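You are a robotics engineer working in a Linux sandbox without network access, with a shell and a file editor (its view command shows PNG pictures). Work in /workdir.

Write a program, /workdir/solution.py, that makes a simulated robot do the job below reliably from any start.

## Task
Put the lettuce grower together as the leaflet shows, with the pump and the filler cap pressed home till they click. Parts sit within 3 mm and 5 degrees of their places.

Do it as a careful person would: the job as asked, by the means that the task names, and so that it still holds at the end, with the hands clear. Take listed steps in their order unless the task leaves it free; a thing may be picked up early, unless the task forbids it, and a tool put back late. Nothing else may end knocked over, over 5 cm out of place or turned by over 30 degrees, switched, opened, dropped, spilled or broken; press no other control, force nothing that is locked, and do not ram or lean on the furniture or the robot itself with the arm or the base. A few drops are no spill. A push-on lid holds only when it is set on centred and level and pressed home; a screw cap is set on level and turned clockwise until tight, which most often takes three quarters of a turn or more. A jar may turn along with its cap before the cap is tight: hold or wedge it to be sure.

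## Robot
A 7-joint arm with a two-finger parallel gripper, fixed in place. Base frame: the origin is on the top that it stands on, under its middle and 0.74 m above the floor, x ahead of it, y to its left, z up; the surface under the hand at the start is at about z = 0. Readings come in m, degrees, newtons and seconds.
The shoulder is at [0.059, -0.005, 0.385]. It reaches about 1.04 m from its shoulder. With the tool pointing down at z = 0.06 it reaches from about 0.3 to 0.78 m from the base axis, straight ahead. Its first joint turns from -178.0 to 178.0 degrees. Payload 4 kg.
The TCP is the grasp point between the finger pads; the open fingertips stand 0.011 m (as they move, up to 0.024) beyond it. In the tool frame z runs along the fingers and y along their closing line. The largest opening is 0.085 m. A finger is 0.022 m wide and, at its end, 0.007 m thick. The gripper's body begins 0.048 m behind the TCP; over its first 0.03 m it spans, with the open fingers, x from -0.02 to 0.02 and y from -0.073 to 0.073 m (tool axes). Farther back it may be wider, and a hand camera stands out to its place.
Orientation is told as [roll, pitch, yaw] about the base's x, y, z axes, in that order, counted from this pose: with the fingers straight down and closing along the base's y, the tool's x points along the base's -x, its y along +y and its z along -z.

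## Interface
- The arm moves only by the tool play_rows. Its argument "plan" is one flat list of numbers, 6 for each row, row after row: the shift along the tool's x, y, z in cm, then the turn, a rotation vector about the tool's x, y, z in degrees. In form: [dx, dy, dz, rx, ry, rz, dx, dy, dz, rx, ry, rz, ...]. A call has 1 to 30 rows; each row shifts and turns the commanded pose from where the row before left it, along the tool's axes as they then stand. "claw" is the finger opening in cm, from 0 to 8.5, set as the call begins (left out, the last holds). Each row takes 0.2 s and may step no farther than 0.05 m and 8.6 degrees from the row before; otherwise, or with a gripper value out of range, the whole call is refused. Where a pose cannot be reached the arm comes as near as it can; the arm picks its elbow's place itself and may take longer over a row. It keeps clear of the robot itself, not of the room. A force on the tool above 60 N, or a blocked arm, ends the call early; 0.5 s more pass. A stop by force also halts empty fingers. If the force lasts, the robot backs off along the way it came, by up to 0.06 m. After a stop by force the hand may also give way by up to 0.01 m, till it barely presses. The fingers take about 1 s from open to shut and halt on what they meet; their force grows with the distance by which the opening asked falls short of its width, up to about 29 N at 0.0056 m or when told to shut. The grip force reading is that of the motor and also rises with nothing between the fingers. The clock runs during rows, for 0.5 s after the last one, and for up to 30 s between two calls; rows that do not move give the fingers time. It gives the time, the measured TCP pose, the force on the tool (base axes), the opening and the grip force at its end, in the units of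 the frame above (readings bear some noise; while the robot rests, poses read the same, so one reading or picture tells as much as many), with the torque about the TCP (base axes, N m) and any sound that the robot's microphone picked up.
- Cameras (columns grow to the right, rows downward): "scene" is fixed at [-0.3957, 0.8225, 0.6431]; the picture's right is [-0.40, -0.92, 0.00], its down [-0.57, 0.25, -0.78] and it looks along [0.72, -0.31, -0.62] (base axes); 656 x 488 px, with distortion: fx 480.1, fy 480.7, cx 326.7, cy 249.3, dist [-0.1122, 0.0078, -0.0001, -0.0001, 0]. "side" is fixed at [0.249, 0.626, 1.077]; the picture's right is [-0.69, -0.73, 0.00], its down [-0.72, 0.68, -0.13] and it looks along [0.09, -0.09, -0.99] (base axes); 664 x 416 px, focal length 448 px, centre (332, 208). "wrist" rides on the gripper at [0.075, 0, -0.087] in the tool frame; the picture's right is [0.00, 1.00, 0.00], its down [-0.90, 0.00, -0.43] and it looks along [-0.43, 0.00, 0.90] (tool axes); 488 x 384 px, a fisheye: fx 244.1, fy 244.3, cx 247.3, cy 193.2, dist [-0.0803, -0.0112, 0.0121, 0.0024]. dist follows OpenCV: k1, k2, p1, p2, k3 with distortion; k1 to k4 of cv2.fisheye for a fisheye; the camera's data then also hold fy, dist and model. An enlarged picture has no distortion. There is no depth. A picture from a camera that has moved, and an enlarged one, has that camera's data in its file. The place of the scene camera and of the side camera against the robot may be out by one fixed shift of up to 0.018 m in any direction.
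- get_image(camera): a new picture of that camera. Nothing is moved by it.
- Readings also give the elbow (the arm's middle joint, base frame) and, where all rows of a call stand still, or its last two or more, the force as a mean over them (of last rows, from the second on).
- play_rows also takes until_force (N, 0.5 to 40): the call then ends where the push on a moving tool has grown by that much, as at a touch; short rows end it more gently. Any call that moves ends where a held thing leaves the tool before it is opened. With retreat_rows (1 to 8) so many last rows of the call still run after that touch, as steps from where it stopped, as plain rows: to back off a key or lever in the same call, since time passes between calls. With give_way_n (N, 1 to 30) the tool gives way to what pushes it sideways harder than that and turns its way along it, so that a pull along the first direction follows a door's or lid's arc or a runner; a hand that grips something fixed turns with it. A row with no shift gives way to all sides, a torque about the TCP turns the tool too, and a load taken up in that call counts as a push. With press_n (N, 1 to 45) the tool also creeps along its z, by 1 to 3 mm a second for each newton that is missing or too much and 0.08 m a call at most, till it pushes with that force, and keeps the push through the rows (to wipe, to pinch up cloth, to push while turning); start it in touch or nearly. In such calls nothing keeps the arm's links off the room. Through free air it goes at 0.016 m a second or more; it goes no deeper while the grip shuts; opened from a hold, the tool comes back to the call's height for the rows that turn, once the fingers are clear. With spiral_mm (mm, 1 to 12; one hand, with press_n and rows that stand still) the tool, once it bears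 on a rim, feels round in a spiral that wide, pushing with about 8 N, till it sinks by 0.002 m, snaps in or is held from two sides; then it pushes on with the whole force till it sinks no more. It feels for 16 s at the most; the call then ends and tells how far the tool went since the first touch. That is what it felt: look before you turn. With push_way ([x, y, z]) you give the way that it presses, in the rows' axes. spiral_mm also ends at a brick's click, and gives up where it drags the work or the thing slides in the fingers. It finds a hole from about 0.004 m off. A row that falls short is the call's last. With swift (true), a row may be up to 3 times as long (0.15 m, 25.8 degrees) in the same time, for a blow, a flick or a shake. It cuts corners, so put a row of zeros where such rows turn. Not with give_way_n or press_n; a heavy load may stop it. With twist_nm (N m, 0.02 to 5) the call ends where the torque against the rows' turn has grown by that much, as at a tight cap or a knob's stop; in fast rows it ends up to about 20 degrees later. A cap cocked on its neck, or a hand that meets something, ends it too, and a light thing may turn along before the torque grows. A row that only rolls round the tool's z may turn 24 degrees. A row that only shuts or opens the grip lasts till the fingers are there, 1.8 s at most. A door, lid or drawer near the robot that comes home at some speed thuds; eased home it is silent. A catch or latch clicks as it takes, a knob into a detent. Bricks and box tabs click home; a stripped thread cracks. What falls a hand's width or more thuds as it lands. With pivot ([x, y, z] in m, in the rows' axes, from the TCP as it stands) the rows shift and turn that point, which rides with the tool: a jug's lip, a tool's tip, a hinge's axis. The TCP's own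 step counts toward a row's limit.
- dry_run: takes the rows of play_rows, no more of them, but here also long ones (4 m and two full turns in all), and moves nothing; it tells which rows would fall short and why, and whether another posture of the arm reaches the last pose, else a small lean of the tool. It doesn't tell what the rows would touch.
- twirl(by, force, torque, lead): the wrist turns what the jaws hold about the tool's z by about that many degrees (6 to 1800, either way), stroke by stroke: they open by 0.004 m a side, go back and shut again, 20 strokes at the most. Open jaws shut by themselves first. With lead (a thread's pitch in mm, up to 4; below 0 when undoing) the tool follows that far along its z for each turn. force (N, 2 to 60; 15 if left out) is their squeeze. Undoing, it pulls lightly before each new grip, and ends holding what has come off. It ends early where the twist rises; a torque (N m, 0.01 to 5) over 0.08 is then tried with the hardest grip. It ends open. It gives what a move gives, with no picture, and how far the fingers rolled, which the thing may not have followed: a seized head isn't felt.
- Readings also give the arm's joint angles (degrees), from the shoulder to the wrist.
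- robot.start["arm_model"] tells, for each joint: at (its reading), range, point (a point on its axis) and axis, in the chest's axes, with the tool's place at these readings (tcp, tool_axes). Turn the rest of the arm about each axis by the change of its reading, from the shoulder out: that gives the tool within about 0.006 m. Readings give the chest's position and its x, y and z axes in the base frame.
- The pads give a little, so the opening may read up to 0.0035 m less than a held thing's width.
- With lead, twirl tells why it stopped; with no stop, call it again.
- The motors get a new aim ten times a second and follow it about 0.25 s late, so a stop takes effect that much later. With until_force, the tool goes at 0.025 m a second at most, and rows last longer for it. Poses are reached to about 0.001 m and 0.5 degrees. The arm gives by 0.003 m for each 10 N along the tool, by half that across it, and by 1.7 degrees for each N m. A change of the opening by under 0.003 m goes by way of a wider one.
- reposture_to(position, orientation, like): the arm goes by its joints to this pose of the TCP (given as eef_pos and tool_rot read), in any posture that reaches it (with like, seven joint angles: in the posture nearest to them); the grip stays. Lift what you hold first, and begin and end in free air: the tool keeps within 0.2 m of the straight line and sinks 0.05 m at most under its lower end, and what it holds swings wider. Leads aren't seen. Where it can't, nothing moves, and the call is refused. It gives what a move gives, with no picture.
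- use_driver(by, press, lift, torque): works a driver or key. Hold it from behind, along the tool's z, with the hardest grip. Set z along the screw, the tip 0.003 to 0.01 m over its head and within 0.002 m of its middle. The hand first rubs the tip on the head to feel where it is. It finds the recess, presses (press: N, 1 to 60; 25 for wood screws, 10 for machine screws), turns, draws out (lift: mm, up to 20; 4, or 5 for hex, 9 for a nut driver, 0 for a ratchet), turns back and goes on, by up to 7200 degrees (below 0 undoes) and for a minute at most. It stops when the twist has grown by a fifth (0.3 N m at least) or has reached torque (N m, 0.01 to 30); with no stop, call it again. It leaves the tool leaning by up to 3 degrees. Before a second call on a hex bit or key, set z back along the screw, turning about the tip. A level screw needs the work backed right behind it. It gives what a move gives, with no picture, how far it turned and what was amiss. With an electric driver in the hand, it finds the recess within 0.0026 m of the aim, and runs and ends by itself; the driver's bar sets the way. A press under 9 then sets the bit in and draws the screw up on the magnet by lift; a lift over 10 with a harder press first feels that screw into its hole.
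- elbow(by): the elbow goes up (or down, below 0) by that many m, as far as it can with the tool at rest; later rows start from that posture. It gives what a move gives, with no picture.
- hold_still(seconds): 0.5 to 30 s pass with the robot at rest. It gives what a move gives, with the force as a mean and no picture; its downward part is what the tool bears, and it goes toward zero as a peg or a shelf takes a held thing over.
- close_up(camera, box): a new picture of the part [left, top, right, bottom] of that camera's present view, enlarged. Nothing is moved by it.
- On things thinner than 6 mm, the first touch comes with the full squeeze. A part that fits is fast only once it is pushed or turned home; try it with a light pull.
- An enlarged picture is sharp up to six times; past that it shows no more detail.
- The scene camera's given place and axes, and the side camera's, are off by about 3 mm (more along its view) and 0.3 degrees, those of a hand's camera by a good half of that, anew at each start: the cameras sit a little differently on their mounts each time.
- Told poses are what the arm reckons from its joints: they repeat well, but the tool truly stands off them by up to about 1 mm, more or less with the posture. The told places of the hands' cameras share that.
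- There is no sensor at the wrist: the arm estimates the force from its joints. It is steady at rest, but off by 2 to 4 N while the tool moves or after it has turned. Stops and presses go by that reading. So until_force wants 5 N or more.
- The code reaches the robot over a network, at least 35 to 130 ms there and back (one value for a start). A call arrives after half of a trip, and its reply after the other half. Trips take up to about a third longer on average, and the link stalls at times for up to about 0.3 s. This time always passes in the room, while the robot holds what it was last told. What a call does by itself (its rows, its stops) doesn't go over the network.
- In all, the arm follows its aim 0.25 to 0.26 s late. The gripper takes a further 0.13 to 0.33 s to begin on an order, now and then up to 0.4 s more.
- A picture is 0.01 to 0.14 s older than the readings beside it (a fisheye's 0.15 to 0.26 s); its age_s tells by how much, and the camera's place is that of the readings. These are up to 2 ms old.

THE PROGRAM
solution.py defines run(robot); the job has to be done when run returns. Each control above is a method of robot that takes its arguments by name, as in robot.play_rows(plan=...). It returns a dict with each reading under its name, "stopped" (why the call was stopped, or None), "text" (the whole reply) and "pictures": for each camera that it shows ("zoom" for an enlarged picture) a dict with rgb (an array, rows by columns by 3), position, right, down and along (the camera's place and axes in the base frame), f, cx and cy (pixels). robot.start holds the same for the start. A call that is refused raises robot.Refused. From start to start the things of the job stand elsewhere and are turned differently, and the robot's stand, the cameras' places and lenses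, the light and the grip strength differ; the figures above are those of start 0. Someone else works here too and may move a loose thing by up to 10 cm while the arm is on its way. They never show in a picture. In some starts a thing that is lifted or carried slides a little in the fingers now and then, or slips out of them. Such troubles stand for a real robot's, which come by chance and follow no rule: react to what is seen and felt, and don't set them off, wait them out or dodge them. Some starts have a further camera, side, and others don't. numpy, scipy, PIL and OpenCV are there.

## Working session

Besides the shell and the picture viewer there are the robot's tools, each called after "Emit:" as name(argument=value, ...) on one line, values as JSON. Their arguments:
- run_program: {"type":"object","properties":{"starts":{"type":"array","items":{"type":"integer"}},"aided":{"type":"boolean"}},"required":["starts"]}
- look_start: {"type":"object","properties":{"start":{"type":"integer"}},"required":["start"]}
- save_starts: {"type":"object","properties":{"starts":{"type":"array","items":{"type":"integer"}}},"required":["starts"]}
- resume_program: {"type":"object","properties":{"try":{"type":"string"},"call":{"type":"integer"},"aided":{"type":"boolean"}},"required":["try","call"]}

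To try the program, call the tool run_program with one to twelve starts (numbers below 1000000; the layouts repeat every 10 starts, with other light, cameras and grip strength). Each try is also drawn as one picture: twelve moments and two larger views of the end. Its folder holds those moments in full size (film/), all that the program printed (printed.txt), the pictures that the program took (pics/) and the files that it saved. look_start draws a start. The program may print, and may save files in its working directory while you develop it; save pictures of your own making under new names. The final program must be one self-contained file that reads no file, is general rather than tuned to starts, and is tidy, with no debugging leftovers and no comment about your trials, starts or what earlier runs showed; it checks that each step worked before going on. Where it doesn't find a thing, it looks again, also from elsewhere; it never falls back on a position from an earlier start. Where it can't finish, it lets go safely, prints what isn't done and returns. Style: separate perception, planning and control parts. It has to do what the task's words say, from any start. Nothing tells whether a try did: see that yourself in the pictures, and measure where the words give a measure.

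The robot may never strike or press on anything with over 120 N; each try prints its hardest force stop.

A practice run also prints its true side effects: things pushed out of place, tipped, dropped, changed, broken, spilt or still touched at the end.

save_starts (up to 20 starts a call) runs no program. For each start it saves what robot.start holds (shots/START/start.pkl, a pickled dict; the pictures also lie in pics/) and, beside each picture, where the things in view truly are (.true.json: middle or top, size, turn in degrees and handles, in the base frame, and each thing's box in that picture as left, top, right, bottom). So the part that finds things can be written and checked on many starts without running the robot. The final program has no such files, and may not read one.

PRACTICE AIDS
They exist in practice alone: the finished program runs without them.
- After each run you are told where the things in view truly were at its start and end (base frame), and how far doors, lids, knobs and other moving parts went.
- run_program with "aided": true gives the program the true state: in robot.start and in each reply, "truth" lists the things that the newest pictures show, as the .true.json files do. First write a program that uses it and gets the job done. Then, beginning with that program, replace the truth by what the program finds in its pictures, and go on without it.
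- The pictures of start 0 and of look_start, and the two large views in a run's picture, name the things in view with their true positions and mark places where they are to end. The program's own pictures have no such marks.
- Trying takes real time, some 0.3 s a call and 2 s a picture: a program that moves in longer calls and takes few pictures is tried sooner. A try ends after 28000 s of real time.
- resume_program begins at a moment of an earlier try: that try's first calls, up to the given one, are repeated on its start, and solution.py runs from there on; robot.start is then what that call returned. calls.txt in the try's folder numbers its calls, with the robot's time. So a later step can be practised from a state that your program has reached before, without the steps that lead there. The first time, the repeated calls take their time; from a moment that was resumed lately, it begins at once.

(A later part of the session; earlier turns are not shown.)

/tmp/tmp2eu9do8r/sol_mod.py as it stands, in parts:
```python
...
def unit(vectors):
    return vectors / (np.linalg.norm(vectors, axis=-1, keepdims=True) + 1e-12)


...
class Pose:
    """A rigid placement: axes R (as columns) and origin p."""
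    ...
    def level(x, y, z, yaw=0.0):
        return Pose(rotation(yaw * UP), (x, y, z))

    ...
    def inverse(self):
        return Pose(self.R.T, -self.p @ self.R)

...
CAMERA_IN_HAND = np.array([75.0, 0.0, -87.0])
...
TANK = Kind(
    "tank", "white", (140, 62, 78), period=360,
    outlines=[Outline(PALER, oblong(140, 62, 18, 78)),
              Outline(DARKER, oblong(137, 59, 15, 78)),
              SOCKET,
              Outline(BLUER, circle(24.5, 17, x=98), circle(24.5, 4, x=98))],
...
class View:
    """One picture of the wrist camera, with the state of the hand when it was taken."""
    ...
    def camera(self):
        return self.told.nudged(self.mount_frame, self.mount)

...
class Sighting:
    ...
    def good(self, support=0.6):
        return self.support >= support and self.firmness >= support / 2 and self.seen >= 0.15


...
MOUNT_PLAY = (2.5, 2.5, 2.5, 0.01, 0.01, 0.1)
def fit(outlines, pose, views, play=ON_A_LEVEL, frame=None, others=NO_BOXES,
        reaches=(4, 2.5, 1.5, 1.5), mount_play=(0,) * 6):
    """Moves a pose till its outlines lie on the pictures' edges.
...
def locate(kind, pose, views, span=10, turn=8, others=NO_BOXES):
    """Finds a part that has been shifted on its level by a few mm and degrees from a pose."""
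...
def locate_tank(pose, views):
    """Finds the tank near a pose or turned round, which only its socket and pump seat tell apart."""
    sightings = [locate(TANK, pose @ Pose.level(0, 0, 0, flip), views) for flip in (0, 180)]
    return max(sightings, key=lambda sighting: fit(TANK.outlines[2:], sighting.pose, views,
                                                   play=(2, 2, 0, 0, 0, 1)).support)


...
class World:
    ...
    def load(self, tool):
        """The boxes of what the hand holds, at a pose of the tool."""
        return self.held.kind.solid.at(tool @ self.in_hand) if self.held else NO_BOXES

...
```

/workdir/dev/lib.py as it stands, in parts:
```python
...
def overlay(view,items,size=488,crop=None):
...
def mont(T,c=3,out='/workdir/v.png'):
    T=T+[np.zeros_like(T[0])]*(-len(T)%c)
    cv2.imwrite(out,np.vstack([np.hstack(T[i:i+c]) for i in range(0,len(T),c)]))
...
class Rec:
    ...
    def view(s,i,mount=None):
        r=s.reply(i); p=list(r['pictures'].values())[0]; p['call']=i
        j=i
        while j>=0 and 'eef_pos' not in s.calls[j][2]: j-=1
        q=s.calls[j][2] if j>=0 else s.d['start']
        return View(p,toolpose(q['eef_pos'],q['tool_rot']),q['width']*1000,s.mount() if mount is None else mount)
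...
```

Emit:
run_program(starts=[9100,13110,14111,15112,16113,17114,18115,19116,20117,21118,22119,23120])

```text
start 9100: the program ran to its end; ended at 518 s after 332 calls; force stops 0; side effects: none; picture: runs/056_start9100/film.png
truly, at the start (base frame, m): grow deck middle [0.088, 0.448, 0.027], turned -90.0 degrees; net basket middle [0.522, 0.353, 0.04], turned -180.0 degrees; seed pod middle [0.517, 0.443, 0.043], turned -180.0 degrees; clear dome middle [0.402, 0.553, 0.031], turned -180.0 degrees; net basket middle [0.602, 0.353, 0.04], turned -180.0 degrees; seed pod middle [0.597, 0.443, 0.043], turned -180.0 degrees; clear dome middle [0.487, 0.553, 0.031], turned -180.0 degrees; net basket middle [0.682, 0.353, 0.04], turned -180.0 degrees; seed pod middle [0.677, 0.443, 0.043], turned -180.0 degrees; clear dome middle [0.572, 0.553, 0.031], turned -180.0 degrees; lamp post middle [0.687, 0.553, 0.122], turned -180.0 degrees; lamp hood middle [-0.061, 0.453, 0.024], turned -90.0 degrees; water pump middle [0.217, 0.548, 0.036], turned -180.0 degrees; filler cap middle [0.297, 0.548, 0.02], turned -180.0 degrees; grower tank middle [0.322, 0.395, 0.051], turned -180.0 degrees; grower board middle [0.312, 0.453, 0.019], turned -180.0 degrees
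truly, at the end (base frame, m): grow deck middle [0.322, 0.408, 0.097], turned -180.0 degrees; net basket middle [0.28, 0.408, 0.082], turned -179.0 degrees; seed pod middle [0.28, 0.409, 0.089], turned 180.0 degrees; clear dome middle [0.28, 0.408, 0.116], turned -180.0 degrees; net basket middle [0.35, 0.409, 0.082], turned -180.0 degrees; seed pod middle [0.35, 0.41, 0.089], turned -180.0 degrees; clear dome middle [0.35, 0.409, 0.116], turned -180.0 degrees; net basket middle [0.42, 0.409, 0.082], turned 180.0 degrees; seed pod middle [0.419, 0.408, 0.089], turned -179.0 degrees; clear dome middle [0.421, 0.409, 0.116], turned -180.0 degrees; lamp post middle [0.322, 0.334, 0.142], turned 180.0 degrees; lamp hood middle [0.322, 0.379, 0.242], turned 180.0 degrees; water pump middle [0.224, 0.408, 0.044], turned -180.0 degrees; filler cap middle [0.217, 0.408, 0.102], turned 180.0 degrees; grower tank middle [0.322, 0.395, 0.051], turned 180.0 degrees; grower board middle [0.312, 0.453, 0.019], turned 180.0 degrees
The grower is put together.

start 13110: the program ran to its end; ended at 518 s after 321 calls; force stops 0; side effects: none; picture: runs/056_start13110/film.png
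truly, at the start (base frame, m): grow deck middle [0.088, 0.448, 0.027], turned -90.0 degrees; net basket middle [0.522, 0.353, 0.04], turned -180.0 degrees; seed pod middle [0.517, 0.443, 0.043], turned -180.0 degrees; clear dome middle [0.402, 0.553, 0.031], turned -180.0 degrees; net basket middle [0.602, 0.353, 0.04], turned -180.0 degrees; seed pod middle [0.597, 0.443, 0.043], turned -180.0 degrees; clear dome middle [0.487, 0.553, 0.031], turned -180.0 degrees; net basket middle [0.682, 0.353, 0.04], turned -180.0 degrees; seed pod middle [0.677, 0.443, 0.043], turned -180.0 degrees; clear dome middle [0.572, 0.553, 0.031], turned -180.0 degrees; lamp post middle [0.687, 0.553, 0.122], turned -180.0 degrees; lamp hood middle [-0.062, 0.453, 0.024], turned -90.0 degrees; water pump middle [0.217, 0.548, 0.036], turned -180.0 degrees; filler cap middle [0.297, 0.548, 0.02], turned -180.0 degrees; grower leaflet middle [0.371, 0.114, 0.133], turned -169.0 degrees; grower tank middle [0.322, 0.395, 0.051], turned -180.0 degrees
truly, at the end (base frame, m): grow deck middle [0.322, 0.409, 0.097], turned 180.0 degrees; net basket middle [0.28, 0.409, 0.082], turned -180.0 degrees; seed pod middle [0.279, 0.409, 0.089], turned -179.0 degrees; clear dome middle [0.281, 0.408, 0.116], turned -180.0 degrees; net basket middle [0.349, 0.408, 0.082], turned 179.0 degrees; seed pod middle [0.348, 0.408, 0.089], turned -179.0 degrees; clear dome middle [0.35, 0.408, 0.116], turned 180.0 degrees; net basket middle [0.419, 0.409, 0.082], turned -169.0 degrees; seed pod middle [0.418, 0.409, 0.089], turned -163.0 degrees; clear dome middle [0.419, 0.409, 0.116], turned -180.0 degrees; lamp post middle [0.322, 0.335, 0.142], turned 180.0 degrees; lamp hood middle [0.323,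 0.38, 0.242], turned 180.0 degrees; water pump middle [0.224, 0.408, 0.044], turned -179.0 degrees; filler cap middle [0.217, 0.409, 0.102], turned -180.0 degrees; grower tank middle [0.322, 0.395, 0.051], turned 180.0 degrees; grower board middle [0.312, 0.453, 0.019], turned -180.0 degrees
The grower is put together.

start 14111: the program ran to its end; ended at 551 s after 327 calls; force stops 0; side effects: none; picture: runs/056_start14111/film.png
truly, at the start (base frame, m): grow deck middle [0.138, 0.298, 0.027], turned -90.0 degrees; net basket middle [0.572, 0.203, 0.04], turned -180.0 degrees; seed pod middle [0.567, 0.293, 0.043], turned -180.0 degrees; clear dome middle [0.452, 0.403, 0.031], turned -180.0 degrees; net basket middle [0.652, 0.203, 0.04], turned -180.0 degrees; seed pod middle [0.647, 0.293, 0.043], turned -180.0 degrees; clear dome middle [0.537, 0.403, 0.031], turned -180.0 degrees; net basket middle [0.732, 0.203, 0.04], turned -180.0 degrees; seed pod middle [0.727, 0.293, 0.043], turned -180.0 degrees; clear dome middle [0.622, 0.403, 0.031], turned -180.0 degrees; lamp post middle [0.737, 0.403, 0.122], turned -180.0 degrees; lamp hood middle [-0.011, 0.303, 0.024], turned -90.0 degrees; water pump middle [0.267, 0.398, 0.036], turned -180.0 degrees; filler cap middle [0.347, 0.398, 0.02], turned -180.0 degrees; grower leaflet middle [0.454, -0.032, 0.133], turned 166.0 degrees; grower tank middle [0.372, 0.245, 0.051], turned -180.0 degrees
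truly, at the end (base frame, m): grow deck middle [0.372, 0.258, 0.097], turned 180.0 degrees; net basket middle [0.33, 0.258, 0.082], turned 179.0 degrees; seed pod middle [0.329, 0.259, 0.089], turned 179.0 degrees; clear dome middle [0.331, 0.257, 0.116], turned 179.0 degrees; net basket middle [0.399, 0.258, 0.082], turned 179.0 degrees; seed pod middle [0.4, 0.256, 0.089], turned 180.0 degrees; clear dome middle [0.399, 0.258, 0.116], turned 179.0 degrees; net basket middle [0.469, 0.258, 0.082], turned 180.0 degrees; seed pod middle [0.469, 0.258, 0.089], turned -180.0 degrees; clear dome middle [0.47, 0.258, 0.116], turned 180.0 degrees; lamp post middle [0.371, 0.184, 0.142], turned 180.0 degrees; lamp hood middle [0.371, 0.229, 0.242], turned -180.0 degrees; water pump middle [0.274, 0.258, 0.044], turned 180.0 degrees; filler cap middle [0.267, 0.258, 0.102], turned 180.0 degrees; grower tank middle [0.372, 0.245, 0.051], turned 180.0 degrees; grower board middle [0.362, 0.303, 0.019], turned -180.0 degrees
The grower is put together.

start 15112: the program ran to its end; ended at 625 s after 367 calls; force stops 0; side effects: none; picture: runs/056_start15112/film.png
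truly, at the start (base frame, m): grow deck middle [0.088, 0.448, 0.027], turned -90.0 degrees; net basket middle [0.522, 0.353, 0.04], turned -180.0 degrees; seed pod middle [0.517, 0.443, 0.043], turned -180.0 degrees; clear dome middle [0.402, 0.553, 0.031], turned -180.0 degrees; net basket middle [0.602, 0.353, 0.04], turned -180.0 degrees; seed pod middle [0.597, 0.443, 0.043], turned -180.0 degrees; clear dome middle [0.487, 0.553, 0.031], turned -180.0 degrees; net basket middle [0.682, 0.353, 0.04], turned -180.0 degrees; seed pod middle [0.677, 0.443, 0.043], turned -180.0 degrees; clear dome middle [0.572, 0.553, 0.031], turned -180.0 degrees; lamp post middle [0.687, 0.553, 0.122], turned -180.0 degrees; lamp hood middle [-0.062, 0.453, 0.024], turned -90.0 degrees; water pump middle [0.217, 0.548, 0.036], turned -180.0 degrees; filler cap middle [0.297, 0.548, 0.02], turned -180.0 degrees; grower tank middle [0.322, 0.395, 0.051], turned -180.0 degrees; grower board middle [0.312, 0.453, 0.019], turned -180.0 degrees
truly, at the end (base frame, m): grow deck middle [0.322, 0.409, 0.097], turned -180.0 degrees; net basket middle [0.28, 0.408, 0.082], turned -180.0 degrees; seed pod middle [0.279, 0.409, 0.089], turned -168.0 degrees; clear dome middle [0.28, 0.408, 0.116], turned -180.0 degrees; net basket middle [0.35, 0.409, 0.082], turned 180.0 degrees; seed pod middle [0.35, 0.408, 0.089], turned 180.0 degrees; clear dome middle [0.35, 0.409, 0.116], turned 171.0 degrees; net basket middle [0.42, 0.409, 0.082], turned 169.0 degrees; seed pod middle [0.42, 0.409, 0.089], turned 180.0 degrees; clear dome middle [0.42, 0.41, 0.116], turned -180.0 degrees; lamp post middle [0.322, 0.334, 0.142], turned 180.0 degrees; lamp hood middle [0.322, 0.38, 0.242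], turned 180.0 degrees; water pump middle [0.224, 0.408, 0.044], turned -121.0 degrees; filler cap middle [0.217, 0.408, 0.102], turned 169.0 degrees; grower tank middle [0.322, 0.395, 0.051], turned 180.0 degrees; grower board middle [0.312, 0.453, 0.019], turned -180.0 degrees
Setback with the basket: the basket has left the fingers
Setback with the basket: the basket has left the fingers
The grower is put together.

start 16113: the program ran to its end; ended at 586 s after 355 calls; force stops 0; side effects: none; picture: runs/056_start16113/film.png
truly, at the start (base frame, m): grow deck middle [0.138, 0.298, 0.027], turned -90.0 degrees; net basket middle [0.572, 0.203, 0.04], turned -180.0 degrees; seed pod middle [0.567, 0.293, 0.043], turned -180.0 degrees; clear dome middle [0.452, 0.403, 0.031], turned -180.0 degrees; net basket middle [0.652, 0.203, 0.04], turned -180.0 degrees; seed pod middle [0.647, 0.293, 0.043], turned -180.0 degrees; clear dome middle [0.537, 0.403, 0.031], turned -180.0 degrees; net basket middle [0.732, 0.203, 0.04], turned -180.0 degrees; seed pod middle [0.727, 0.293, 0.043], turned -180.0 degrees; clear dome middle [0.622, 0.403, 0.031], turned -180.0 degrees; lamp post middle [0.737, 0.403, 0.122], turned -180.0 degrees; lamp hood middle [-0.012, 0.303, 0.024], turned -90.0 degrees; water pump middle [0.267, 0.398, 0.036], turned -180.0 degrees; filler cap middle [0.347, 0.398, 0.02], turned -180.0 degrees
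truly, at the end (base frame, m): grow deck middle [0.372, 0.258, 0.097], turned -180.0 degrees; net basket middle [0.33, 0.258, 0.082], turned -180.0 degrees; seed pod middle [0.33, 0.258, 0.089], turned -180.0 degrees; clear dome middle [0.331, 0.258, 0.116], turned 180.0 degrees; net basket middle [0.401, 0.257, 0.082], turned 179.0 degrees; seed pod middle [0.402, 0.257, 0.089], turned 180.0 degrees; clear dome middle [0.401, 0.257, 0.116], turned -53.0 degrees; net basket middle [0.47, 0.257, 0.082], turned -180.0 degrees; seed pod middle [0.47, 0.259, 0.089], turned -179.0 degrees; clear dome middle [0.471, 0.257, 0.116], turned -180.0 degrees; lamp post middle [0.372, 0.185, 0.142], turned 180.0 degrees; lamp hood middle [0.371, 0.23, 0.242], turned 180.0 degrees; water pump middle [0.274, 0.258, 0.044], turned 180.0 degrees; filler cap middle [0.267, 0.258, 0.102], turned 180.0 degrees; grower tank middle [0.372, 0.245, 0.051], turned 180.0 degrees; grower board middle [0.362, 0.303, 0.019], turned -180.0 degrees
Setback with the dome: the dome has left the fingers
The grower is put together.

start 17114: the program ran to its end; ended at 548 s after 340 calls; force stops 0; side effects: none; picture: runs/056_start17114/film.png
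truly, at the start (base frame, m): grow deck middle [0.138, 0.298, 0.027], turned -90.0 degrees; net basket middle [0.572, 0.203, 0.04], turned -180.0 degrees; seed pod middle [0.567, 0.293, 0.043], turned -180.0 degrees; clear dome middle [0.452, 0.403, 0.031], turned -180.0 degrees; net basket middle [0.652, 0.203, 0.04], turned -180.0 degrees; seed pod middle [0.647, 0.293, 0.043], turned -180.0 degrees; clear dome middle [0.537, 0.403, 0.031], turned -180.0 degrees; net basket middle [0.732, 0.203, 0.04], turned -180.0 degrees; seed pod middle [0.727, 0.293, 0.043], turned -180.0 degrees; clear dome middle [0.622, 0.403, 0.031], turned -180.0 degrees; lamp post middle [0.737, 0.403, 0.122], turned -180.0 degrees; lamp hood middle [-0.012, 0.303, 0.024], turned -90.0 degrees; water pump middle [0.267, 0.398, 0.036], turned -180.0 degrees; filler cap middle [0.347, 0.398, 0.02], turned -180.0 degrees; grower tank middle [0.372, 0.245, 0.051], turned -180.0 degrees; grower board middle [0.362, 0.303, 0.019], turned -180.0 degrees
truly, at the end (base frame, m): grow deck middle [0.372, 0.259, 0.097], turned 180.0 degrees; net basket middle [0.33, 0.259, 0.082], turned -180.0 degrees; seed pod middle [0.329, 0.259, 0.089], turned -180.0 degrees; clear dome middle [0.33, 0.259, 0.116], turned -173.0 degrees; net basket middle [0.401, 0.259, 0.082], turned -175.0 degrees; seed pod middle [0.402, 0.259, 0.089], turned 179.0 degrees; clear dome middle [0.401, 0.258, 0.116], turned 180.0 degrees; net basket middle [0.471, 0.258, 0.082], turned -169.0 degrees; seed pod middle [0.47, 0.259, 0.089], turned 179.0 degrees; clear dome middle [0.471, 0.258, 0.116], turned 180.0 degrees; lamp post middle [0.372, 0.185, 0.142], turned 180.0 degrees; lamp hood middle [0.372, 0.23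, 0.242], turned 180.0 degrees; water pump middle [0.274, 0.259, 0.044], turned 180.0 degrees; filler cap middle [0.267, 0.259, 0.102], turned -180.0 degrees; grower tank middle [0.372, 0.245, 0.051], turned 180.0 degrees; grower board middle [0.362, 0.303, 0.019], turned -180.0 degrees
The grower is put together.

start 18115: the program ran to its end; ended at 544 s after 326 calls; force stops 0; side effects: none; picture: runs/056_start18115/film.png
truly, at the start (base frame, m): grow deck middle [0.138, 0.298, 0.027], turned -90.0 degrees; net basket middle [0.572, 0.203, 0.04], turned -180.0 degrees; seed pod middle [0.567, 0.293, 0.043], turned -180.0 degrees; clear dome middle [0.452, 0.403, 0.031], turned -180.0 degrees; net basket middle [0.652, 0.203, 0.04], turned -180.0 degrees; seed pod middle [0.647, 0.293, 0.043], turned -180.0 degrees; clear dome middle [0.537, 0.403, 0.031], turned -180.0 degrees; net basket middle [0.732, 0.203, 0.04], turned -180.0 degrees; seed pod middle [0.727, 0.293, 0.043], turned -180.0 degrees; clear dome middle [0.622, 0.403, 0.031], turned -180.0 degrees; lamp post middle [0.737, 0.403, 0.122], turned -180.0 degrees; lamp hood middle [-0.012, 0.303, 0.024], turned -90.0 degrees; water pump middle [0.267, 0.398, 0.036], turned -180.0 degrees; filler cap middle [0.347, 0.398, 0.02], turned -180.0 degrees; grower board middle [0.362, 0.303, 0.019], turned -180.0 degrees; grower tank middle [0.372, 0.245, 0.051], turned -180.0 degrees
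truly, at the end (base frame, m): grow deck middle [0.372, 0.258, 0.097], turned -180.0 degrees; net basket middle [0.33, 0.258, 0.082], turned 180.0 degrees; seed pod middle [0.331, 0.258, 0.089], turned 180.0 degrees; clear dome middle [0.33, 0.258, 0.116], turned 179.0 degrees; net basket middle [0.4, 0.257, 0.082], turned 179.0 degrees; seed pod middle [0.399, 0.257, 0.089], turned 179.0 degrees; clear dome middle [0.4, 0.257, 0.116], turned 180.0 degrees; net basket middle [0.469, 0.258, 0.082], turned 180.0 degrees; seed pod middle [0.47, 0.257, 0.089], turned 179.0 degrees; clear dome middle [0.47, 0.258, 0.116], turned -180.0 degrees; lamp post middle [0.372, 0.184, 0.142], turned -180.0 degrees; lamp hood middle [0.371, 0.229, 0.242], turned -180.0 degrees; water pump middle [0.274, 0.258, 0.044], turned 180.0 degrees; filler cap middle [0.267, 0.258, 0.102], turned 180.0 degrees; grower tank middle [0.372, 0.245, 0.051], turned -180.0 degrees; grower board middle [0.362, 0.303, 0.019], turned -180.0 degrees
The grower is put together.

start 19116: the program ran to its end; ended at 532 s after 323 calls; force stops 0; side effects: none; picture: runs/056_start19116/film.png
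truly, at the start (base frame, m): grow deck middle [0.138, 0.298, 0.027], turned -90.0 degrees; net basket middle [0.572, 0.203, 0.04], turned -180.0 degrees; seed pod middle [0.567, 0.293, 0.043], turned -180.0 degrees; clear dome middle [0.452, 0.403, 0.031], turned -180.0 degrees; net basket middle [0.652, 0.203, 0.04], turned -180.0 degrees; seed pod middle [0.647, 0.293, 0.043], turned -180.0 degrees; clear dome middle [0.537, 0.403, 0.031], turned -180.0 degrees; net basket middle [0.732, 0.203, 0.04], turned -180.0 degrees; seed pod middle [0.727, 0.293, 0.043], turned -180.0 degrees; clear dome middle [0.622, 0.403, 0.031], turned -180.0 degrees; lamp post middle [0.737, 0.403, 0.122], turned -180.0 degrees; lamp hood middle [-0.012, 0.303, 0.024], turned -90.0 degrees; water pump middle [0.267, 0.398, 0.036], turned -180.0 degrees; filler cap middle [0.347, 0.398, 0.02], turned -180.0 degrees; grower tank middle [0.372, 0.245, 0.051], turned -180.0 degrees; grower board middle [0.362, 0.303, 0.019], turned -180.0 degrees
truly, at the end (base frame, m): grow deck middle [0.371, 0.258, 0.097], turned -180.0 degrees; net basket middle [0.329, 0.259, 0.082], turned -180.0 degrees; seed pod middle [0.329, 0.258, 0.089], turned 180.0 degrees; clear dome middle [0.33, 0.258, 0.116], turned 180.0 degrees; net basket middle [0.4, 0.258, 0.082], turned -180.0 degrees; seed pod middle [0.4, 0.259, 0.089], turned -180.0 degrees; clear dome middle [0.401, 0.258, 0.116], turned -180.0 degrees; net basket middle [0.469, 0.258, 0.082], turned 173.0 degrees; seed pod middle [0.468, 0.257, 0.089], turned -180.0 degrees; clear dome middle [0.47, 0.259, 0.116], turned -179.0 degrees; lamp post middle [0.372, 0.184, 0.142], turned -180.0 degrees; lamp hood middle [0.371, 0.229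, 0.242], turned -180.0 degrees; water pump middle [0.274, 0.258, 0.044], turned -180.0 degrees; filler cap middle [0.266, 0.258, 0.102], turned 180.0 degrees; grower tank middle [0.372, 0.245, 0.051], turned -180.0 degrees; grower board middle [0.362, 0.303, 0.019], turned -180.0 degrees
The grower is put together.

start 20117: the program ran to its end; ended at 659 s after 387 calls; force stops 0; side effects: none; picture: runs/056_start20117/film.png
truly, at the start (base frame, m): grow deck middle [0.138, 0.298, 0.027], turned -90.0 degrees; net basket middle [0.572, 0.203, 0.04], turned -180.0 degrees; seed pod middle [0.567, 0.293, 0.043], turned -180.0 degrees; clear dome middle [0.452, 0.403, 0.031], turned -180.0 degrees; net basket middle [0.652, 0.203, 0.04], turned -180.0 degrees; seed pod middle [0.647, 0.293, 0.043], turned -180.0 degrees; clear dome middle [0.537, 0.403, 0.031], turned -180.0 degrees; net basket middle [0.732, 0.203, 0.04], turned -180.0 degrees; seed pod middle [0.727, 0.293, 0.043], turned -180.0 degrees; clear dome middle [0.622, 0.403, 0.031], turned -180.0 degrees; lamp post middle [0.737, 0.403, 0.122], turned -180.0 degrees; lamp hood middle [-0.011, 0.303, 0.024], turned -90.0 degrees; water pump middle [0.267, 0.398, 0.036], turned -180.0 degrees; filler cap middle [0.347, 0.398, 0.02], turned -180.0 degrees; grower tank middle [0.372, 0.245, 0.051], turned -180.0 degrees; grower board middle [0.362, 0.303, 0.019], turned -180.0 degrees
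truly, at the end (base frame, m): grow deck middle [0.371, 0.258, 0.097], turned -180.0 degrees; net basket middle [0.328, 0.257, 0.082], turned 180.0 degrees; seed pod middle [0.328, 0.257, 0.089], turned -180.0 degrees; clear dome middle [0.329, 0.258, 0.116], turned 180.0 degrees; net basket middle [0.399, 0.258, 0.082], turned -180.0 degrees; seed pod middle [0.399, 0.258, 0.089], turned -179.0 degrees; clear dome middle [0.4, 0.258, 0.116], turned -180.0 degrees; net basket middle [0.47, 0.259, 0.082], turned -179.0 degrees; seed pod middle [0.47, 0.26, 0.089], turned 180.0 degrees; clear dome middle [0.47, 0.259, 0.116], turned -179.0 degrees; lamp post middle [0.372, 0.184, 0.142], turned -180.0 degrees; lamp hood middle [0.372, 0.229, 0.243], turned -180.0 degrees; water pump middle [0.274, 0.258, 0.044], turned -180.0 degrees; filler cap middle [0.266, 0.258, 0.102], turned 178.0 degrees; grower tank middle [0.372, 0.245, 0.051], turned -180.0 degrees; grower board middle [0.362, 0.303, 0.019], turned 180.0 degrees
Setback with the pump: the tank does not show as it did from afar
Setback with the pump: the tank does not show as it did from afar
The grower is put together.

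start 21118: the program ran to its end; ended at 572 s after 342 calls; force stops 0; side effects: none; picture: runs/056_start21118/film.png
truly, at the start (base frame, m): grow deck middle [0.138, 0.298, 0.027], turned -90.0 degrees; net basket middle [0.572, 0.203, 0.04], turned -180.0 degrees; seed pod middle [0.567, 0.293, 0.043], turned -180.0 degrees; clear dome middle [0.452, 0.403, 0.031], turned -180.0 degrees; net basket middle [0.652, 0.203, 0.04], turned -180.0 degrees; seed pod middle [0.647, 0.293, 0.043], turned -180.0 degrees; clear dome middle [0.537, 0.403, 0.031], turned -180.0 degrees; net basket middle [0.732, 0.203, 0.04], turned -180.0 degrees; seed pod middle [0.727, 0.293, 0.043], turned -180.0 degrees; clear dome middle [0.622, 0.403, 0.031], turned -180.0 degrees; lamp post middle [0.737, 0.403, 0.122], turned -180.0 degrees; lamp hood middle [-0.011, 0.303, 0.024], turned -90.0 degrees; water pump middle [0.267, 0.398, 0.036], turned -180.0 degrees; filler cap middle [0.347, 0.398, 0.02], turned -180.0 degrees
truly, at the end (base frame, m): grow deck middle [0.372, 0.258, 0.097], turned -180.0 degrees; net basket middle [0.331, 0.258, 0.082], turned 180.0 degrees; seed pod middle [0.33, 0.258, 0.089], turned -179.0 degrees; clear dome middle [0.33, 0.258, 0.116], turned 180.0 degrees; net basket middle [0.4, 0.259, 0.082], turned -180.0 degrees; seed pod middle [0.401, 0.26, 0.089], turned 180.0 degrees; clear dome middle [0.401, 0.26, 0.116], turned -180.0 degrees; net basket middle [0.47, 0.259, 0.082], turned 180.0 degrees; seed pod middle [0.47, 0.26, 0.089], turned 179.0 degrees; clear dome middle [0.47, 0.259, 0.116], turned 180.0 degrees; lamp post middle [0.372, 0.184, 0.142], turned -180.0 degrees; lamp hood middle [0.372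, 0.229, 0.242], turned -180.0 degrees; water pump middle [0.274, 0.258, 0.044], turned -180.0 degrees; filler cap middle [0.267, 0.258, 0.102], turned 180.0 degrees; grower tank middle [0.372, 0.245, 0.051], turned -180.0 degrees; grower board middle [0.362, 0.303, 0.019], turned -180.0 degrees
The grower is put together.

start 22119: the program ran to its end; ended at 535 s after 335 calls; force stops 0; side effects: none; picture: runs/056_start22119/film.png
truly, at the start (base frame, m): grow deck middle [0.088, 0.448, 0.027], turned -90.0 degrees; net basket middle [0.522, 0.353, 0.04], turned -180.0 degrees; seed pod middle [0.517, 0.443, 0.043], turned -180.0 degrees; clear dome middle [0.402, 0.553, 0.031], turned -180.0 degrees; net basket middle [0.602, 0.353, 0.04], turned -180.0 degrees; seed pod middle [0.597, 0.443, 0.043], turned -180.0 degrees; clear dome middle [0.487, 0.553, 0.031], turned -180.0 degrees; net basket middle [0.682, 0.353, 0.04], turned -180.0 degrees; seed pod middle [0.677, 0.443, 0.043], turned -180.0 degrees; clear dome middle [0.572, 0.553, 0.031], turned -180.0 degrees; lamp post middle [0.687, 0.553, 0.122], turned -180.0 degrees; lamp hood middle [-0.062, 0.453, 0.024], turned -90.0 degrees; water pump middle [0.217, 0.548, 0.036], turned -180.0 degrees; filler cap middle [0.297, 0.548, 0.02], turned -180.0 degrees; grower tank middle [0.322, 0.395, 0.051], turned -180.0 degrees; grower board middle [0.312, 0.453, 0.019], turned -180.0 degrees
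truly, at the end (base frame, m): grow deck middle [0.322, 0.409, 0.097], turned 180.0 degrees; net basket middle [0.28, 0.409, 0.082], turned 180.0 degrees; seed pod middle [0.28, 0.409, 0.089], turned -180.0 degrees; clear dome middle [0.281, 0.409, 0.116], turned 180.0 degrees; net basket middle [0.351, 0.409, 0.082], turned 180.0 degrees; seed pod middle [0.351, 0.409, 0.089], turned 179.0 degrees; clear dome middle [0.352, 0.409, 0.116], turned 180.0 degrees; net basket middle [0.421, 0.408, 0.082], turned -179.0 degrees; seed pod middle [0.422, 0.408, 0.089], turned -180.0 degrees; clear dome middle [0.421, 0.408, 0.116], turned -179.0 degrees; lamp post middle [0.322, 0.334, 0.142], turned -180.0 degrees; lamp hood middle [0.322, 0.379, 0.242], turned 180.0 degrees; water pump middle [0.224, 0.408, 0.044], turned 180.0 degrees; filler cap middle [0.217, 0.409, 0.102], turned 180.0 degrees; grower tank middle [0.322, 0.395, 0.051], turned -180.0 degrees; grower board middle [0.312, 0.453, 0.019], turned -180.0 degrees
The grower is put together.

start 23120: the program ran to its end; ended at 520 s after 328 calls; force stops 0; side effects: none; picture: runs/056_start23120/film.png
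truly, at the start (base frame, m): grow deck middle [0.088, 0.448, 0.027], turned -90.0 degrees; net basket middle [0.522, 0.353, 0.04], turned -180.0 degrees; seed pod middle [0.517, 0.443, 0.043], turned -180.0 degrees; clear dome middle [0.402, 0.553, 0.031], turned -180.0 degrees; net basket middle [0.602, 0.353, 0.04], turned -180.0 degrees; seed pod middle [0.597, 0.443, 0.043], turned -180.0 degrees; clear dome middle [0.487, 0.553, 0.031], turned -180.0 degrees; net basket middle [0.682, 0.353, 0.04], turned -180.0 degrees; seed pod middle [0.677, 0.443, 0.043], turned -180.0 degrees; clear dome middle [0.572, 0.553, 0.031], turned -180.0 degrees; lamp post middle [0.687, 0.553, 0.122], turned -180.0 degrees; lamp hood middle [-0.062, 0.453, 0.024], turned -90.0 degrees; water pump middle [0.217, 0.548, 0.036], turned -180.0 degrees; filler cap middle [0.297, 0.548, 0.02], turned -180.0 degrees; grower leaflet middle [0.371, 0.114, 0.133], turned -169.0 degrees; grower tank middle [0.322, 0.395, 0.051], turned -180.0 degrees
truly, at the end (base frame, m): grow deck middle [0.322, 0.408, 0.097], turned -180.0 degrees; net basket middle [0.28, 0.408, 0.082], turned -180.0 degrees; seed pod middle [0.281, 0.409, 0.089], turned -180.0 degrees; clear dome middle [0.279, 0.408, 0.116], turned -180.0 degrees; net basket middle [0.35, 0.409, 0.082], turned -179.0 degrees; seed pod middle [0.351, 0.409, 0.089], turned -179.0 degrees; clear dome middle [0.35, 0.409, 0.116], turned -180.0 degrees; net basket middle [0.421, 0.409, 0.082], turned -168.0 degrees; seed pod middle [0.42, 0.408, 0.089], turned -179.0 degrees; clear dome middle [0.42, 0.409, 0.116], turned -180.0 degrees; lamp post middle [0.322, 0.334, 0.142], turned -180.0 degrees; lamp hood middle [0.322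, 0.379, 0.242], turned -180.0 degrees; water pump middle [0.224, 0.408, 0.044], turned 180.0 degrees; filler cap middle [0.217, 0.408, 0.102], turned -179.0 degrees; grower tank middle [0.322, 0.395, 0.051], turned -180.0 degrees; grower board middle [0.312, 0.453, 0.019], turned -180.0 degrees
The grower is put together.
```

```bash
cd /workdir/dev; cat ../runs/056_start20117/pics/001_wrist.json; echo; grep get_image ../runs/056_start20117/calls.txt | head -36 | awk '{printf "%s ",$1}'; echo
cat > plain.py <<'E'
from lib import *
import glob
_R=np.stack([[0,1,0],[-0.90,0,-0.43],[-0.43,0,0.90]],1); _R=Rotation.from_matrix(_R).as_matrix()
CAM=Pose(_R,CAMERA_IN_HAND)
def pview(run,n,mount,width=85):
    f=glob.glob(f'/workdir/runs/{run}/pics/{n:03d}_wrist.json')[0]; p=json.load(open(f)); p['rgb']=cv2.imread(f[:-4]+'png')[...,::-1]
    told=Pose(np.stack([p['right'],p['down'],p['along']],1),1000*np.array(p['position']))
    return View(p,told@CAM.inverse(),width,mount)
def shots(run): return [int(l.split()[0]) for l in open(f'/workdir/runs/{run}/calls.txt') if 'get_image' in l]
E
```

```text
{"position": [0.253, 0.2947, 0.4426], "right": [-0.0006, 1.0, 0.0007], "down": [0.9021, 0.0002, 0.4316], "along": [0.4316, 0.0009, -0.9021], "f": 244.1, "cx": 247.3, "cy": 193.2, "fy": 244.3, "dist": [-0.0803, -0.0112, 0.0121, 0.0024], "model": "fisheye", "age_s": 0.23}
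1 3 5 7 9 11 13 15 17 19 20 22 24 26 28 30 32 34 36 38 39 41 43 45 47 49 51 53 55 57 59 65 70 78 80 82 
```

```bash
cd /workdir/dev && cat > t_cal.py <<'E'
from plain import *
run='056_start20117'; z=np.zeros(6); T=[]
P=Pose.level(372,258,12,180)
for ids in ((13,15,17,19),(32,34,36,38),(51,53,55,57)):
    V=[pview(run,i,z) for i in ids]
    o=locate_tank(P,[pview(run,ids[0]-10,z)]); print('overhead',fmt(o))
    rough=locate_tank(o.pose,V); print('rough',fmt(rough))
    s=fit(TANK.outlines,rough.pose,V,reaches=(6,4,2.5,1.5,1.5),mount_play=MOUNT_PLAY); print('fine',fmt(s),s.mount)
    for k in range(3):
        V=[pview(run,i,V[0].mount+s.mount) for i in ids]
        if k==0 and ids[0]==13: T=[overlay(v,[(TANK.outlines,s.pose)],600) for v in V]
        s=fit(TANK.outlines,s.pose,V,reaches=(6,4,2.5,1.5,1.5),mount_play=MOUNT_PLAY); print('  again',fmt(s),V[0].mount+s.mount)
mont([t[:480] for t in T],2)
E
python3 t_cal.py
```

```text
Traceback (most recent call last):
  File "/workdir/dev/t_cal.py", line 5, in <module>
    V=[pview(run,i,z) for i in ids]
       ~~~~~^^^^^^^^^
  File "/workdir/dev/plain.py", line 6, in pview
    f=glob.glob(f'/workdir/runs/{run}/pics/{n:03d}_wrist.json')[0]; p=json.load(open(f)); p['rgb']=cv2.imread(f[:-4]+'png')[...,::-1]
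      ~~~~~~~~~~~~~~~~~~~~~~~~~~~~~~~~~~~~~~~~~~~~~~~~~~~~~~~~~^^^
IndexError: list index out of range
```

View /workdir/v.png

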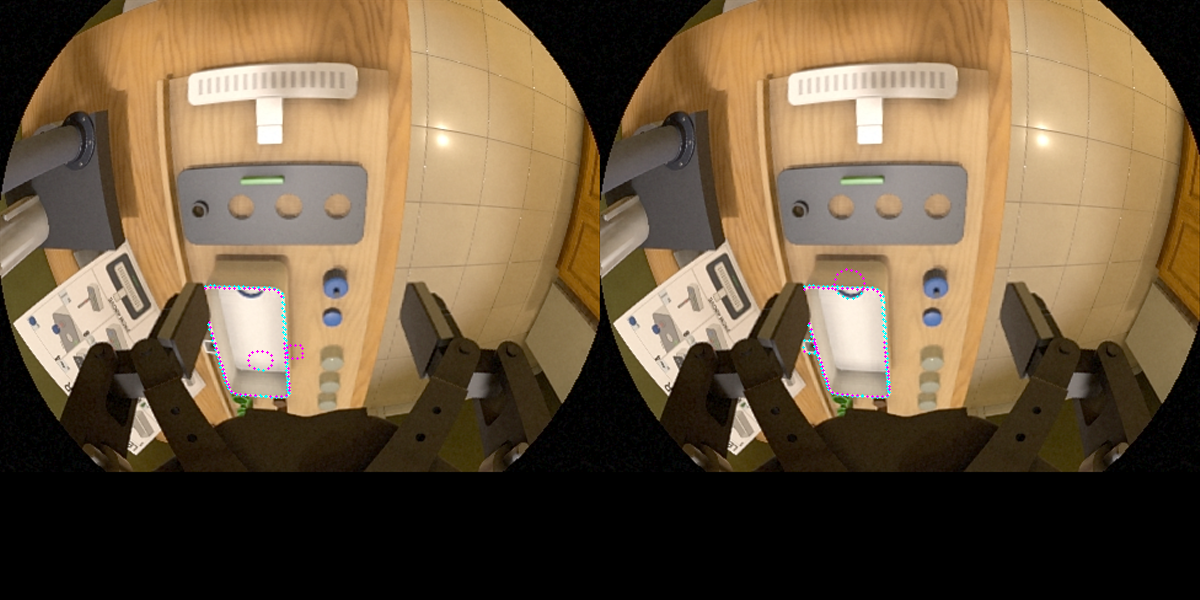

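```bash
cd /workdir && ls runs/056_start20117/pics | grep json | tr '\n' ' ' | cut -c1-1500; echo; ls runs/056_start20117/pics | wc -l; head -22 runs/056_start20117/calls.txt | tr '\n' ';'
```

```text
000_scene.json 000_side.json 000_wrist.json 001_wrist.json 004_wrist.json 006_wrist.json 009_wrist.json 011_wrist.json 014_wrist.json 017_wrist.json 019_wrist.json 022_wrist.json 024_wrist.json 025_wrist.json 028_wrist.json 030_wrist.json 033_wrist.json 035_wrist.json 038_wrist.json 041_wrist.json 043_wrist.json 046_wrist.json 048_wrist.json 049_wrist.json 052_wrist.json 054_wrist.json 057_wrist.json 059_wrist.json 062_wrist.json 065_wrist.json 067_wrist.json 069_wrist.json 072_wrist.json 075_wrist.json 081_wrist.json 087_wrist.json 088_zoom.json 096_wrist.json 099_wrist.json 101_wrist.json 107_wrist.json 114_wrist.json 117_wrist.json 119_wrist.json 127_wrist.json 132_wrist.json 138_wrist.json 142_wrist.json 143_zoom.json 145_wrist.json 146_zoom.json 148_wrist.json 149_zoom.json 156_wrist.json 157_zoom.json 165_wrist.json 166_zoom.json 174_wrist.json 182_wrist.json 184_wrist.json 186_wrist.json 192_wrist.json 195_wrist.json 196_zoom.json 204_wrist.json 206_wrist.json 212_wrist.json 216_wrist.json 217_zoom.json 224_wrist.json 226_wrist.json 233_wrist.json 236_wrist.json 237_zoom.json 243_wrist.json 245_wrist.json 251_wrist.json 254_wrist.json 255_zoom.json 264_wrist.json 266_wrist.json 273_wrist.json 276_wrist.json 277_zoom.json 285_wrist.json 288_wrist.json 294_wrist.json 297_wrist.json 298_zoom.json 307_wrist.json 311_wrist.json 317_wrist.json 320_wrist.json 321_zoom.json 329_wrist.json 333_wrist.json 339_wrist.json 342_wrist.json 343_zoom.json 350_wrist.json 354_wrist.json 

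242
1 0.1 s get_image;2 7.0 s play_rows;3 7.1 s get_image;4 10.7 s play_rows;5 10.8 s get_image;6 13.3 s play_rows;7 13.4 s get_image;8 15.8 s play_rows;9 15.9 s get_image;10 19.3 s play_rows;11 19.4 s get_image;12 35.7 s play_rows;13 35.8 s get_image;14 40.4 s play_rows;15 40.5 s get_image;16 43.5 s play_rows;17 43.6 s get_image;18 46.6 s play_rows;19 46.7 s get_image;20 48.0 s get_image;21 52.9 s play_rows;22 53.0 s get_image;
```

```bash
cd /workdir/dev && sed -i "s|^def shots.*|def shots(run): return sorted(int(os.path.basename(f)[:3]) for f in glob.glob(f'/workdir/runs/{run}/pics/*_wrist.json'))[1:]|" plain.py && cat > t_cal.py <<'E'
from plain import *
run='056_start20117'; z=np.zeros(6); T=[]
P=Pose.level(372,258,12,180); N=shots(run)
for a in (0,10,20):
    ids=N[a+6:a+10]
    V=[pview(run,i,z) for i in ids]
    o=locate_tank(P,[pview(run,N[a+1],z)]); print('overhead',fmt(o))
    rough=locate_tank(o.pose,V); print('rough',fmt(rough))
    s=fit(TANK.outlines,rough.pose,V,reaches=(6,4,2.5,1.5,1.5),mount_play=MOUNT_PLAY); print('fine',fmt(s),s.mount)
    for k in range(3):
        V=[pview(run,i,V[0].mount+s.mount) for i in ids]
        if k==0 and a==0: T=[overlay(v,[(TANK.outlines,s.pose)],600) for v in V]
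        s=fit(TANK.outlines,s.pose,V,reaches=(6,4,2.5,1.5,1.5),mount_play=MOUNT_PLAY); print('  again',fmt(s),V[0].mount+s.mount)
mont([t[:480] for t in T],2)
E
python3 t_cal.py
```

```text
overhead (376.1,258.5,12.0 y-179.8) s0.70 f0.66 v1.00
rough (374.2,255.1,12.0 y-180.0) s0.43 f0.34 v0.99
fine (371.4,258.4,12.0 y-179.9) s0.64 f0.24 v0.98 [-1.6 -3.5 -0.6  0.  -0.   0. ]
  again (371.5,258.4,12.0 y-179.9) s0.93 f0.85 v0.98 [-1.7 -3.8 -0.6  0.  -0.   0. ]
  again (371.5,258.4,12.0 y-179.9) s0.93 f0.85 v0.98 [-1.7 -3.8 -0.6  0.  -0.   0. ]
  again (371.5,258.4,12.0 y-179.9) s0.93 f0.85 v0.98 [-1.7 -3.8 -0.6  0.  -0.   0. ]
overhead (376.8,258.7,12.0 y-179.9) s0.69 f0.64 v1.00
rough (374.1,255.0,12.0 y180.0) s0.42 f0.31 v0.99
fine (371.5,258.4,12.0 y-180.0) s0.61 f0.22 v0.98 [-1.6 -3.6 -0.6  0.  -0.   0. ]
  again (371.5,258.4,12.0 y-179.9) s0.93 f0.87 v0.98 [-1.7 -3.9 -0.6  0.  -0.   0. ]
  again (371.5,258.4,12.0 y-179.9) s0.93 f0.87 v0.98 [-1.7 -3.9 -0.6  0.  -0.   0. ]
  again (371.5,258.4,12.0 y-179.9) s0.93 f0.87 v0.98 [-1.6 -3.9 -0.6  0.  -0.   0. ]
overhead (376.6,258.3,12.0 y-179.9) s0.71 f0.63 v1.00
rough (374.4,261.5,12.0 y179.7) s0.28 f0.25 v0.99
fine (371.4,258.4,12.0 y-180.0) s0.63 f0.26 v0.98 [-1.7 -3.5 -0.5  0.  -0.   0. ]
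  again (371.5,258.3,12.0 y-179.9) s0.92 f0.86 v0.98 [-1.7 -3.7 -0.5  0.  -0.   0. ]
  again (371.5,258.3,12.0 y-179.9) s0.92 f0.86 v0.98 [-1.7 -3.7 -0.5  0.  -0.   0. ]
  again (371.5,258.3,12.0 y-179.9) s0.92 f0.86 v0.98 [-1.7 -3.7 -0.5  0.  -0.   0. ]
```

View /workdir/v.png

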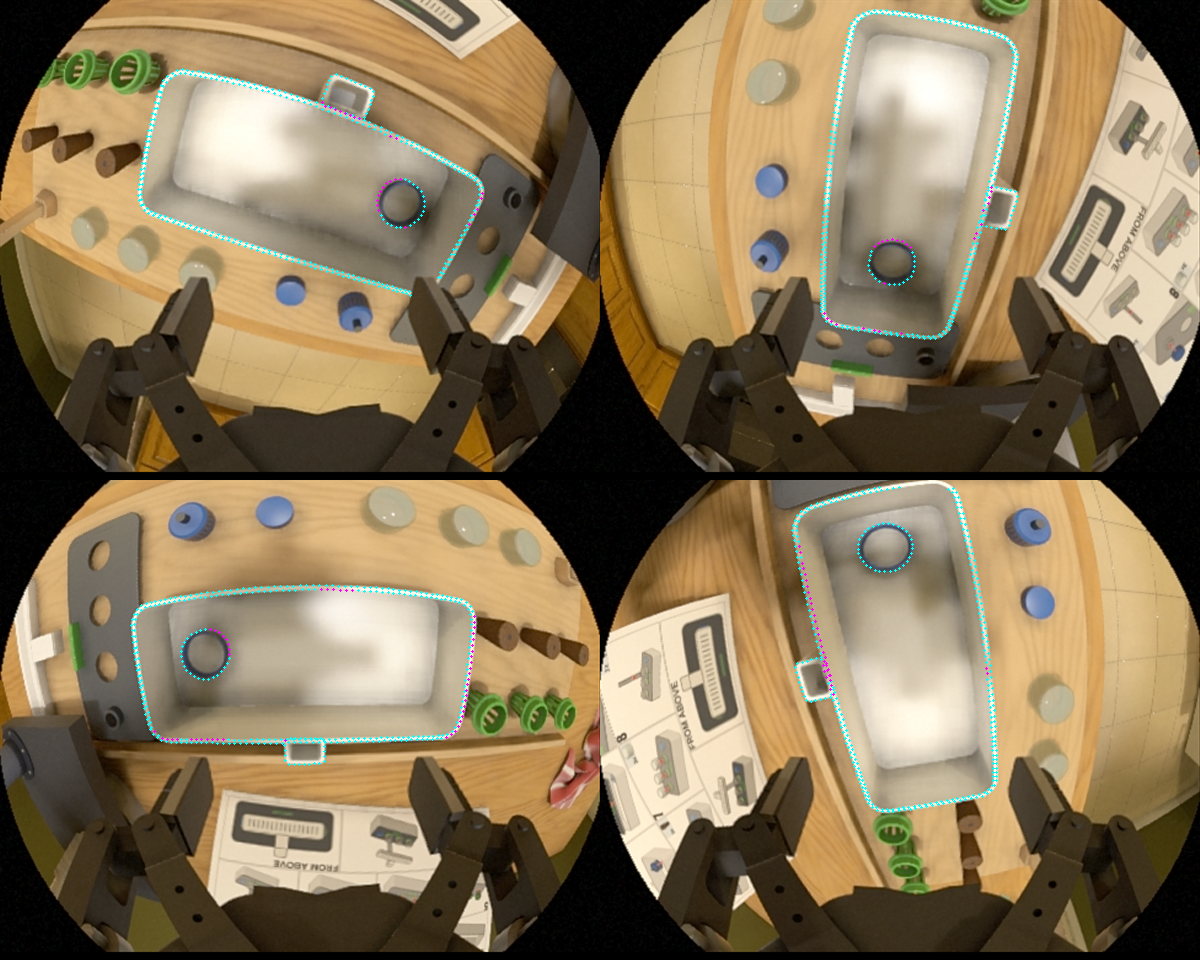

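```bash
cd /workdir/dev && cat > t_cal2.py <<'E'
from lib import *
import glob,os
from multiprocessing import Pool
def old(P,V,m):
    s=fit(TANK.outlines,locate(TANK,P,V).pose,V,reaches=(6,4,2.5,1.5,1.5),mount_play=MOUNT_PLAY); m+=s.mount; return s
def it(P,V,m,R=((8,6),(6,4),(4,2.5),(2.5,1.5,1.5))):
    for r in R:
        s=fit(TANK.outlines,P,V,reaches=r,mount_play=MOUNT_PLAY); m+=s.mount; P=s.pose
    return s
def it1(P,V,m): return it(locate(TANK,P,V).pose,V,m)
def mean(P,V,m):
    return it(Pose(P.R,np.mean([locate(TANK,P,[v],span=16,turn=0).pose.p for v in V],0)),V,m)
def plain(P,V,m): return it(P,V,m,((12,9),(9,6),(6,4),(4,2.5),(2.5,1.5,1.5)))
def one(run):
    r=Rec(run); N=[n for n in r.notes if n['tag']=='calibrate']
    if not N or run.endswith('9100'): return None
    n=N[0]; P=Pose(*n['pose']); m0=n['dmount']
    pics=[i for i,c in enumerate(r.calls[:n['call']]) if c[0]=='get_image']
    rng=np.random.default_rng(len(run)+int(run[-2:])); out=[]
    for size in (0,4,6,8):
        e=np.append(size*unit(rng.normal(size=3)*(1,1,.6)),np.zeros(3)); row=[]
        for f in (old,it1,mean,plain):
            m=(m0+e) if size else np.zeros(6)
            V=[r.view(i,m) for i in pics[-4:]]; near=min([r.view(i,m) for i in pics[-8:-4]],key=lambda v:np.linalg.norm((v.camera.p-P.p)[:2]))
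            o=locate(TANK,P,[near]); s=f(o.pose,V,m)
            row.append((s.good(.5),s.support,np.linalg.norm((m-m0)[:3]),np.linalg.norm(s.pose.p-P.p),o.support))
        out.append(row)
    return out
runs=[os.path.basename(os.path.dirname(p)) for p in sorted(glob.glob('/workdir/runs/*/rec.pkl'))]
seen={}
for r in runs:
    if r[:3]>='020': seen.setdefault(r.split('_')[1],r)
with Pool(2) as p: A=np.array([o for o in p.map(one,list(seen.values())) if o],float)
for i,size in enumerate((0,4,6,8)):
    for j,f in enumerate(('old','it1','mean','plain')):
        a=A[:,i,j]; print(size,f'{f:6s} good {a[:,0].mean():.2f} sup min {a[:,1].min():.2f} med {np.median(a[:,1]):.2f} dm med {np.median(a[:,2]):.2f} max {a[:,2].max():.2f} dp max {a[:,3].max():.2f} overhead min {a[:,4].min():.2f}')
E
time python3 t_cal2.py
```

```text
0 old    good 1.00 sup min 0.65 med 0.87 dm med 0.00 max 0.01 dp max 0.01 overhead min 0.48
0 it1    good 1.00 sup min 0.68 med 0.90 dm med 0.06 max 0.50 dp max 0.17 overhead min 0.48
0 mean   good 1.00 sup min 0.68 med 0.90 dm med 0.06 max 0.50 dp max 0.17 overhead min 0.48
0 plain  good 1.00 sup min 0.68 med 0.90 dm med 0.08 max 0.51 dp max 0.17 overhead min 0.48
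4 old    good 0.97 sup min 0.55 med 0.68 dm med 0.45 max 1.66 dp max 0.47 overhead min 0.53
4 it1    good 1.00 sup min 0.68 med 0.90 dm med 0.07 max 0.50 dp max 0.17 overhead min 0.53
4 mean   good 1.00 sup min 0.68 med 0.90 dm med 0.06 max 0.50 dp max 0.17 overhead min 0.53
4 plain  good 1.00 sup min 0.68 med 0.90 dm med 0.08 max 0.51 dp max 0.17 overhead min 0.53
6 old    good 0.14 sup min 0.32 med 0.46 dm med 0.95 max 1.98 dp max 0.44 overhead min 0.42
6 it1    good 1.00 sup min 0.68 med 0.90 dm med 0.06 max 0.50 dp max 0.17 overhead min 0.42
6 mean   good 1.00 sup min 0.68 med 0.90 dm med 0.06 max 0.50 dp max 0.17 overhead min 0.42
6 plain  good 1.00 sup min 0.68 med 0.90 dm med 0.08 max 0.50 dp max 0.17 overhead min 0.42
8 old    good 0.03 sup min 0.25 med 0.40 dm med 2.84 max 9.31 dp max 9.88 overhead min 0.47
8 it1    good 0.86 sup min 0.40 med 0.88 dm med 0.06 max 9.86 dp max 10.18 overhead min 0.47
8 mean   good 1.00 sup min 0.68 med 0.90 dm med 0.05 max 0.51 dp max 0.17 overhead min 0.47
8 plain  good 1.00 sup min 0.68 med 0.90 dm med 0.08 max 0.52 dp max 0.17 overhead min 0.47
real	4m1.784s
user	7m21.142s
sys	0m1.962s
```

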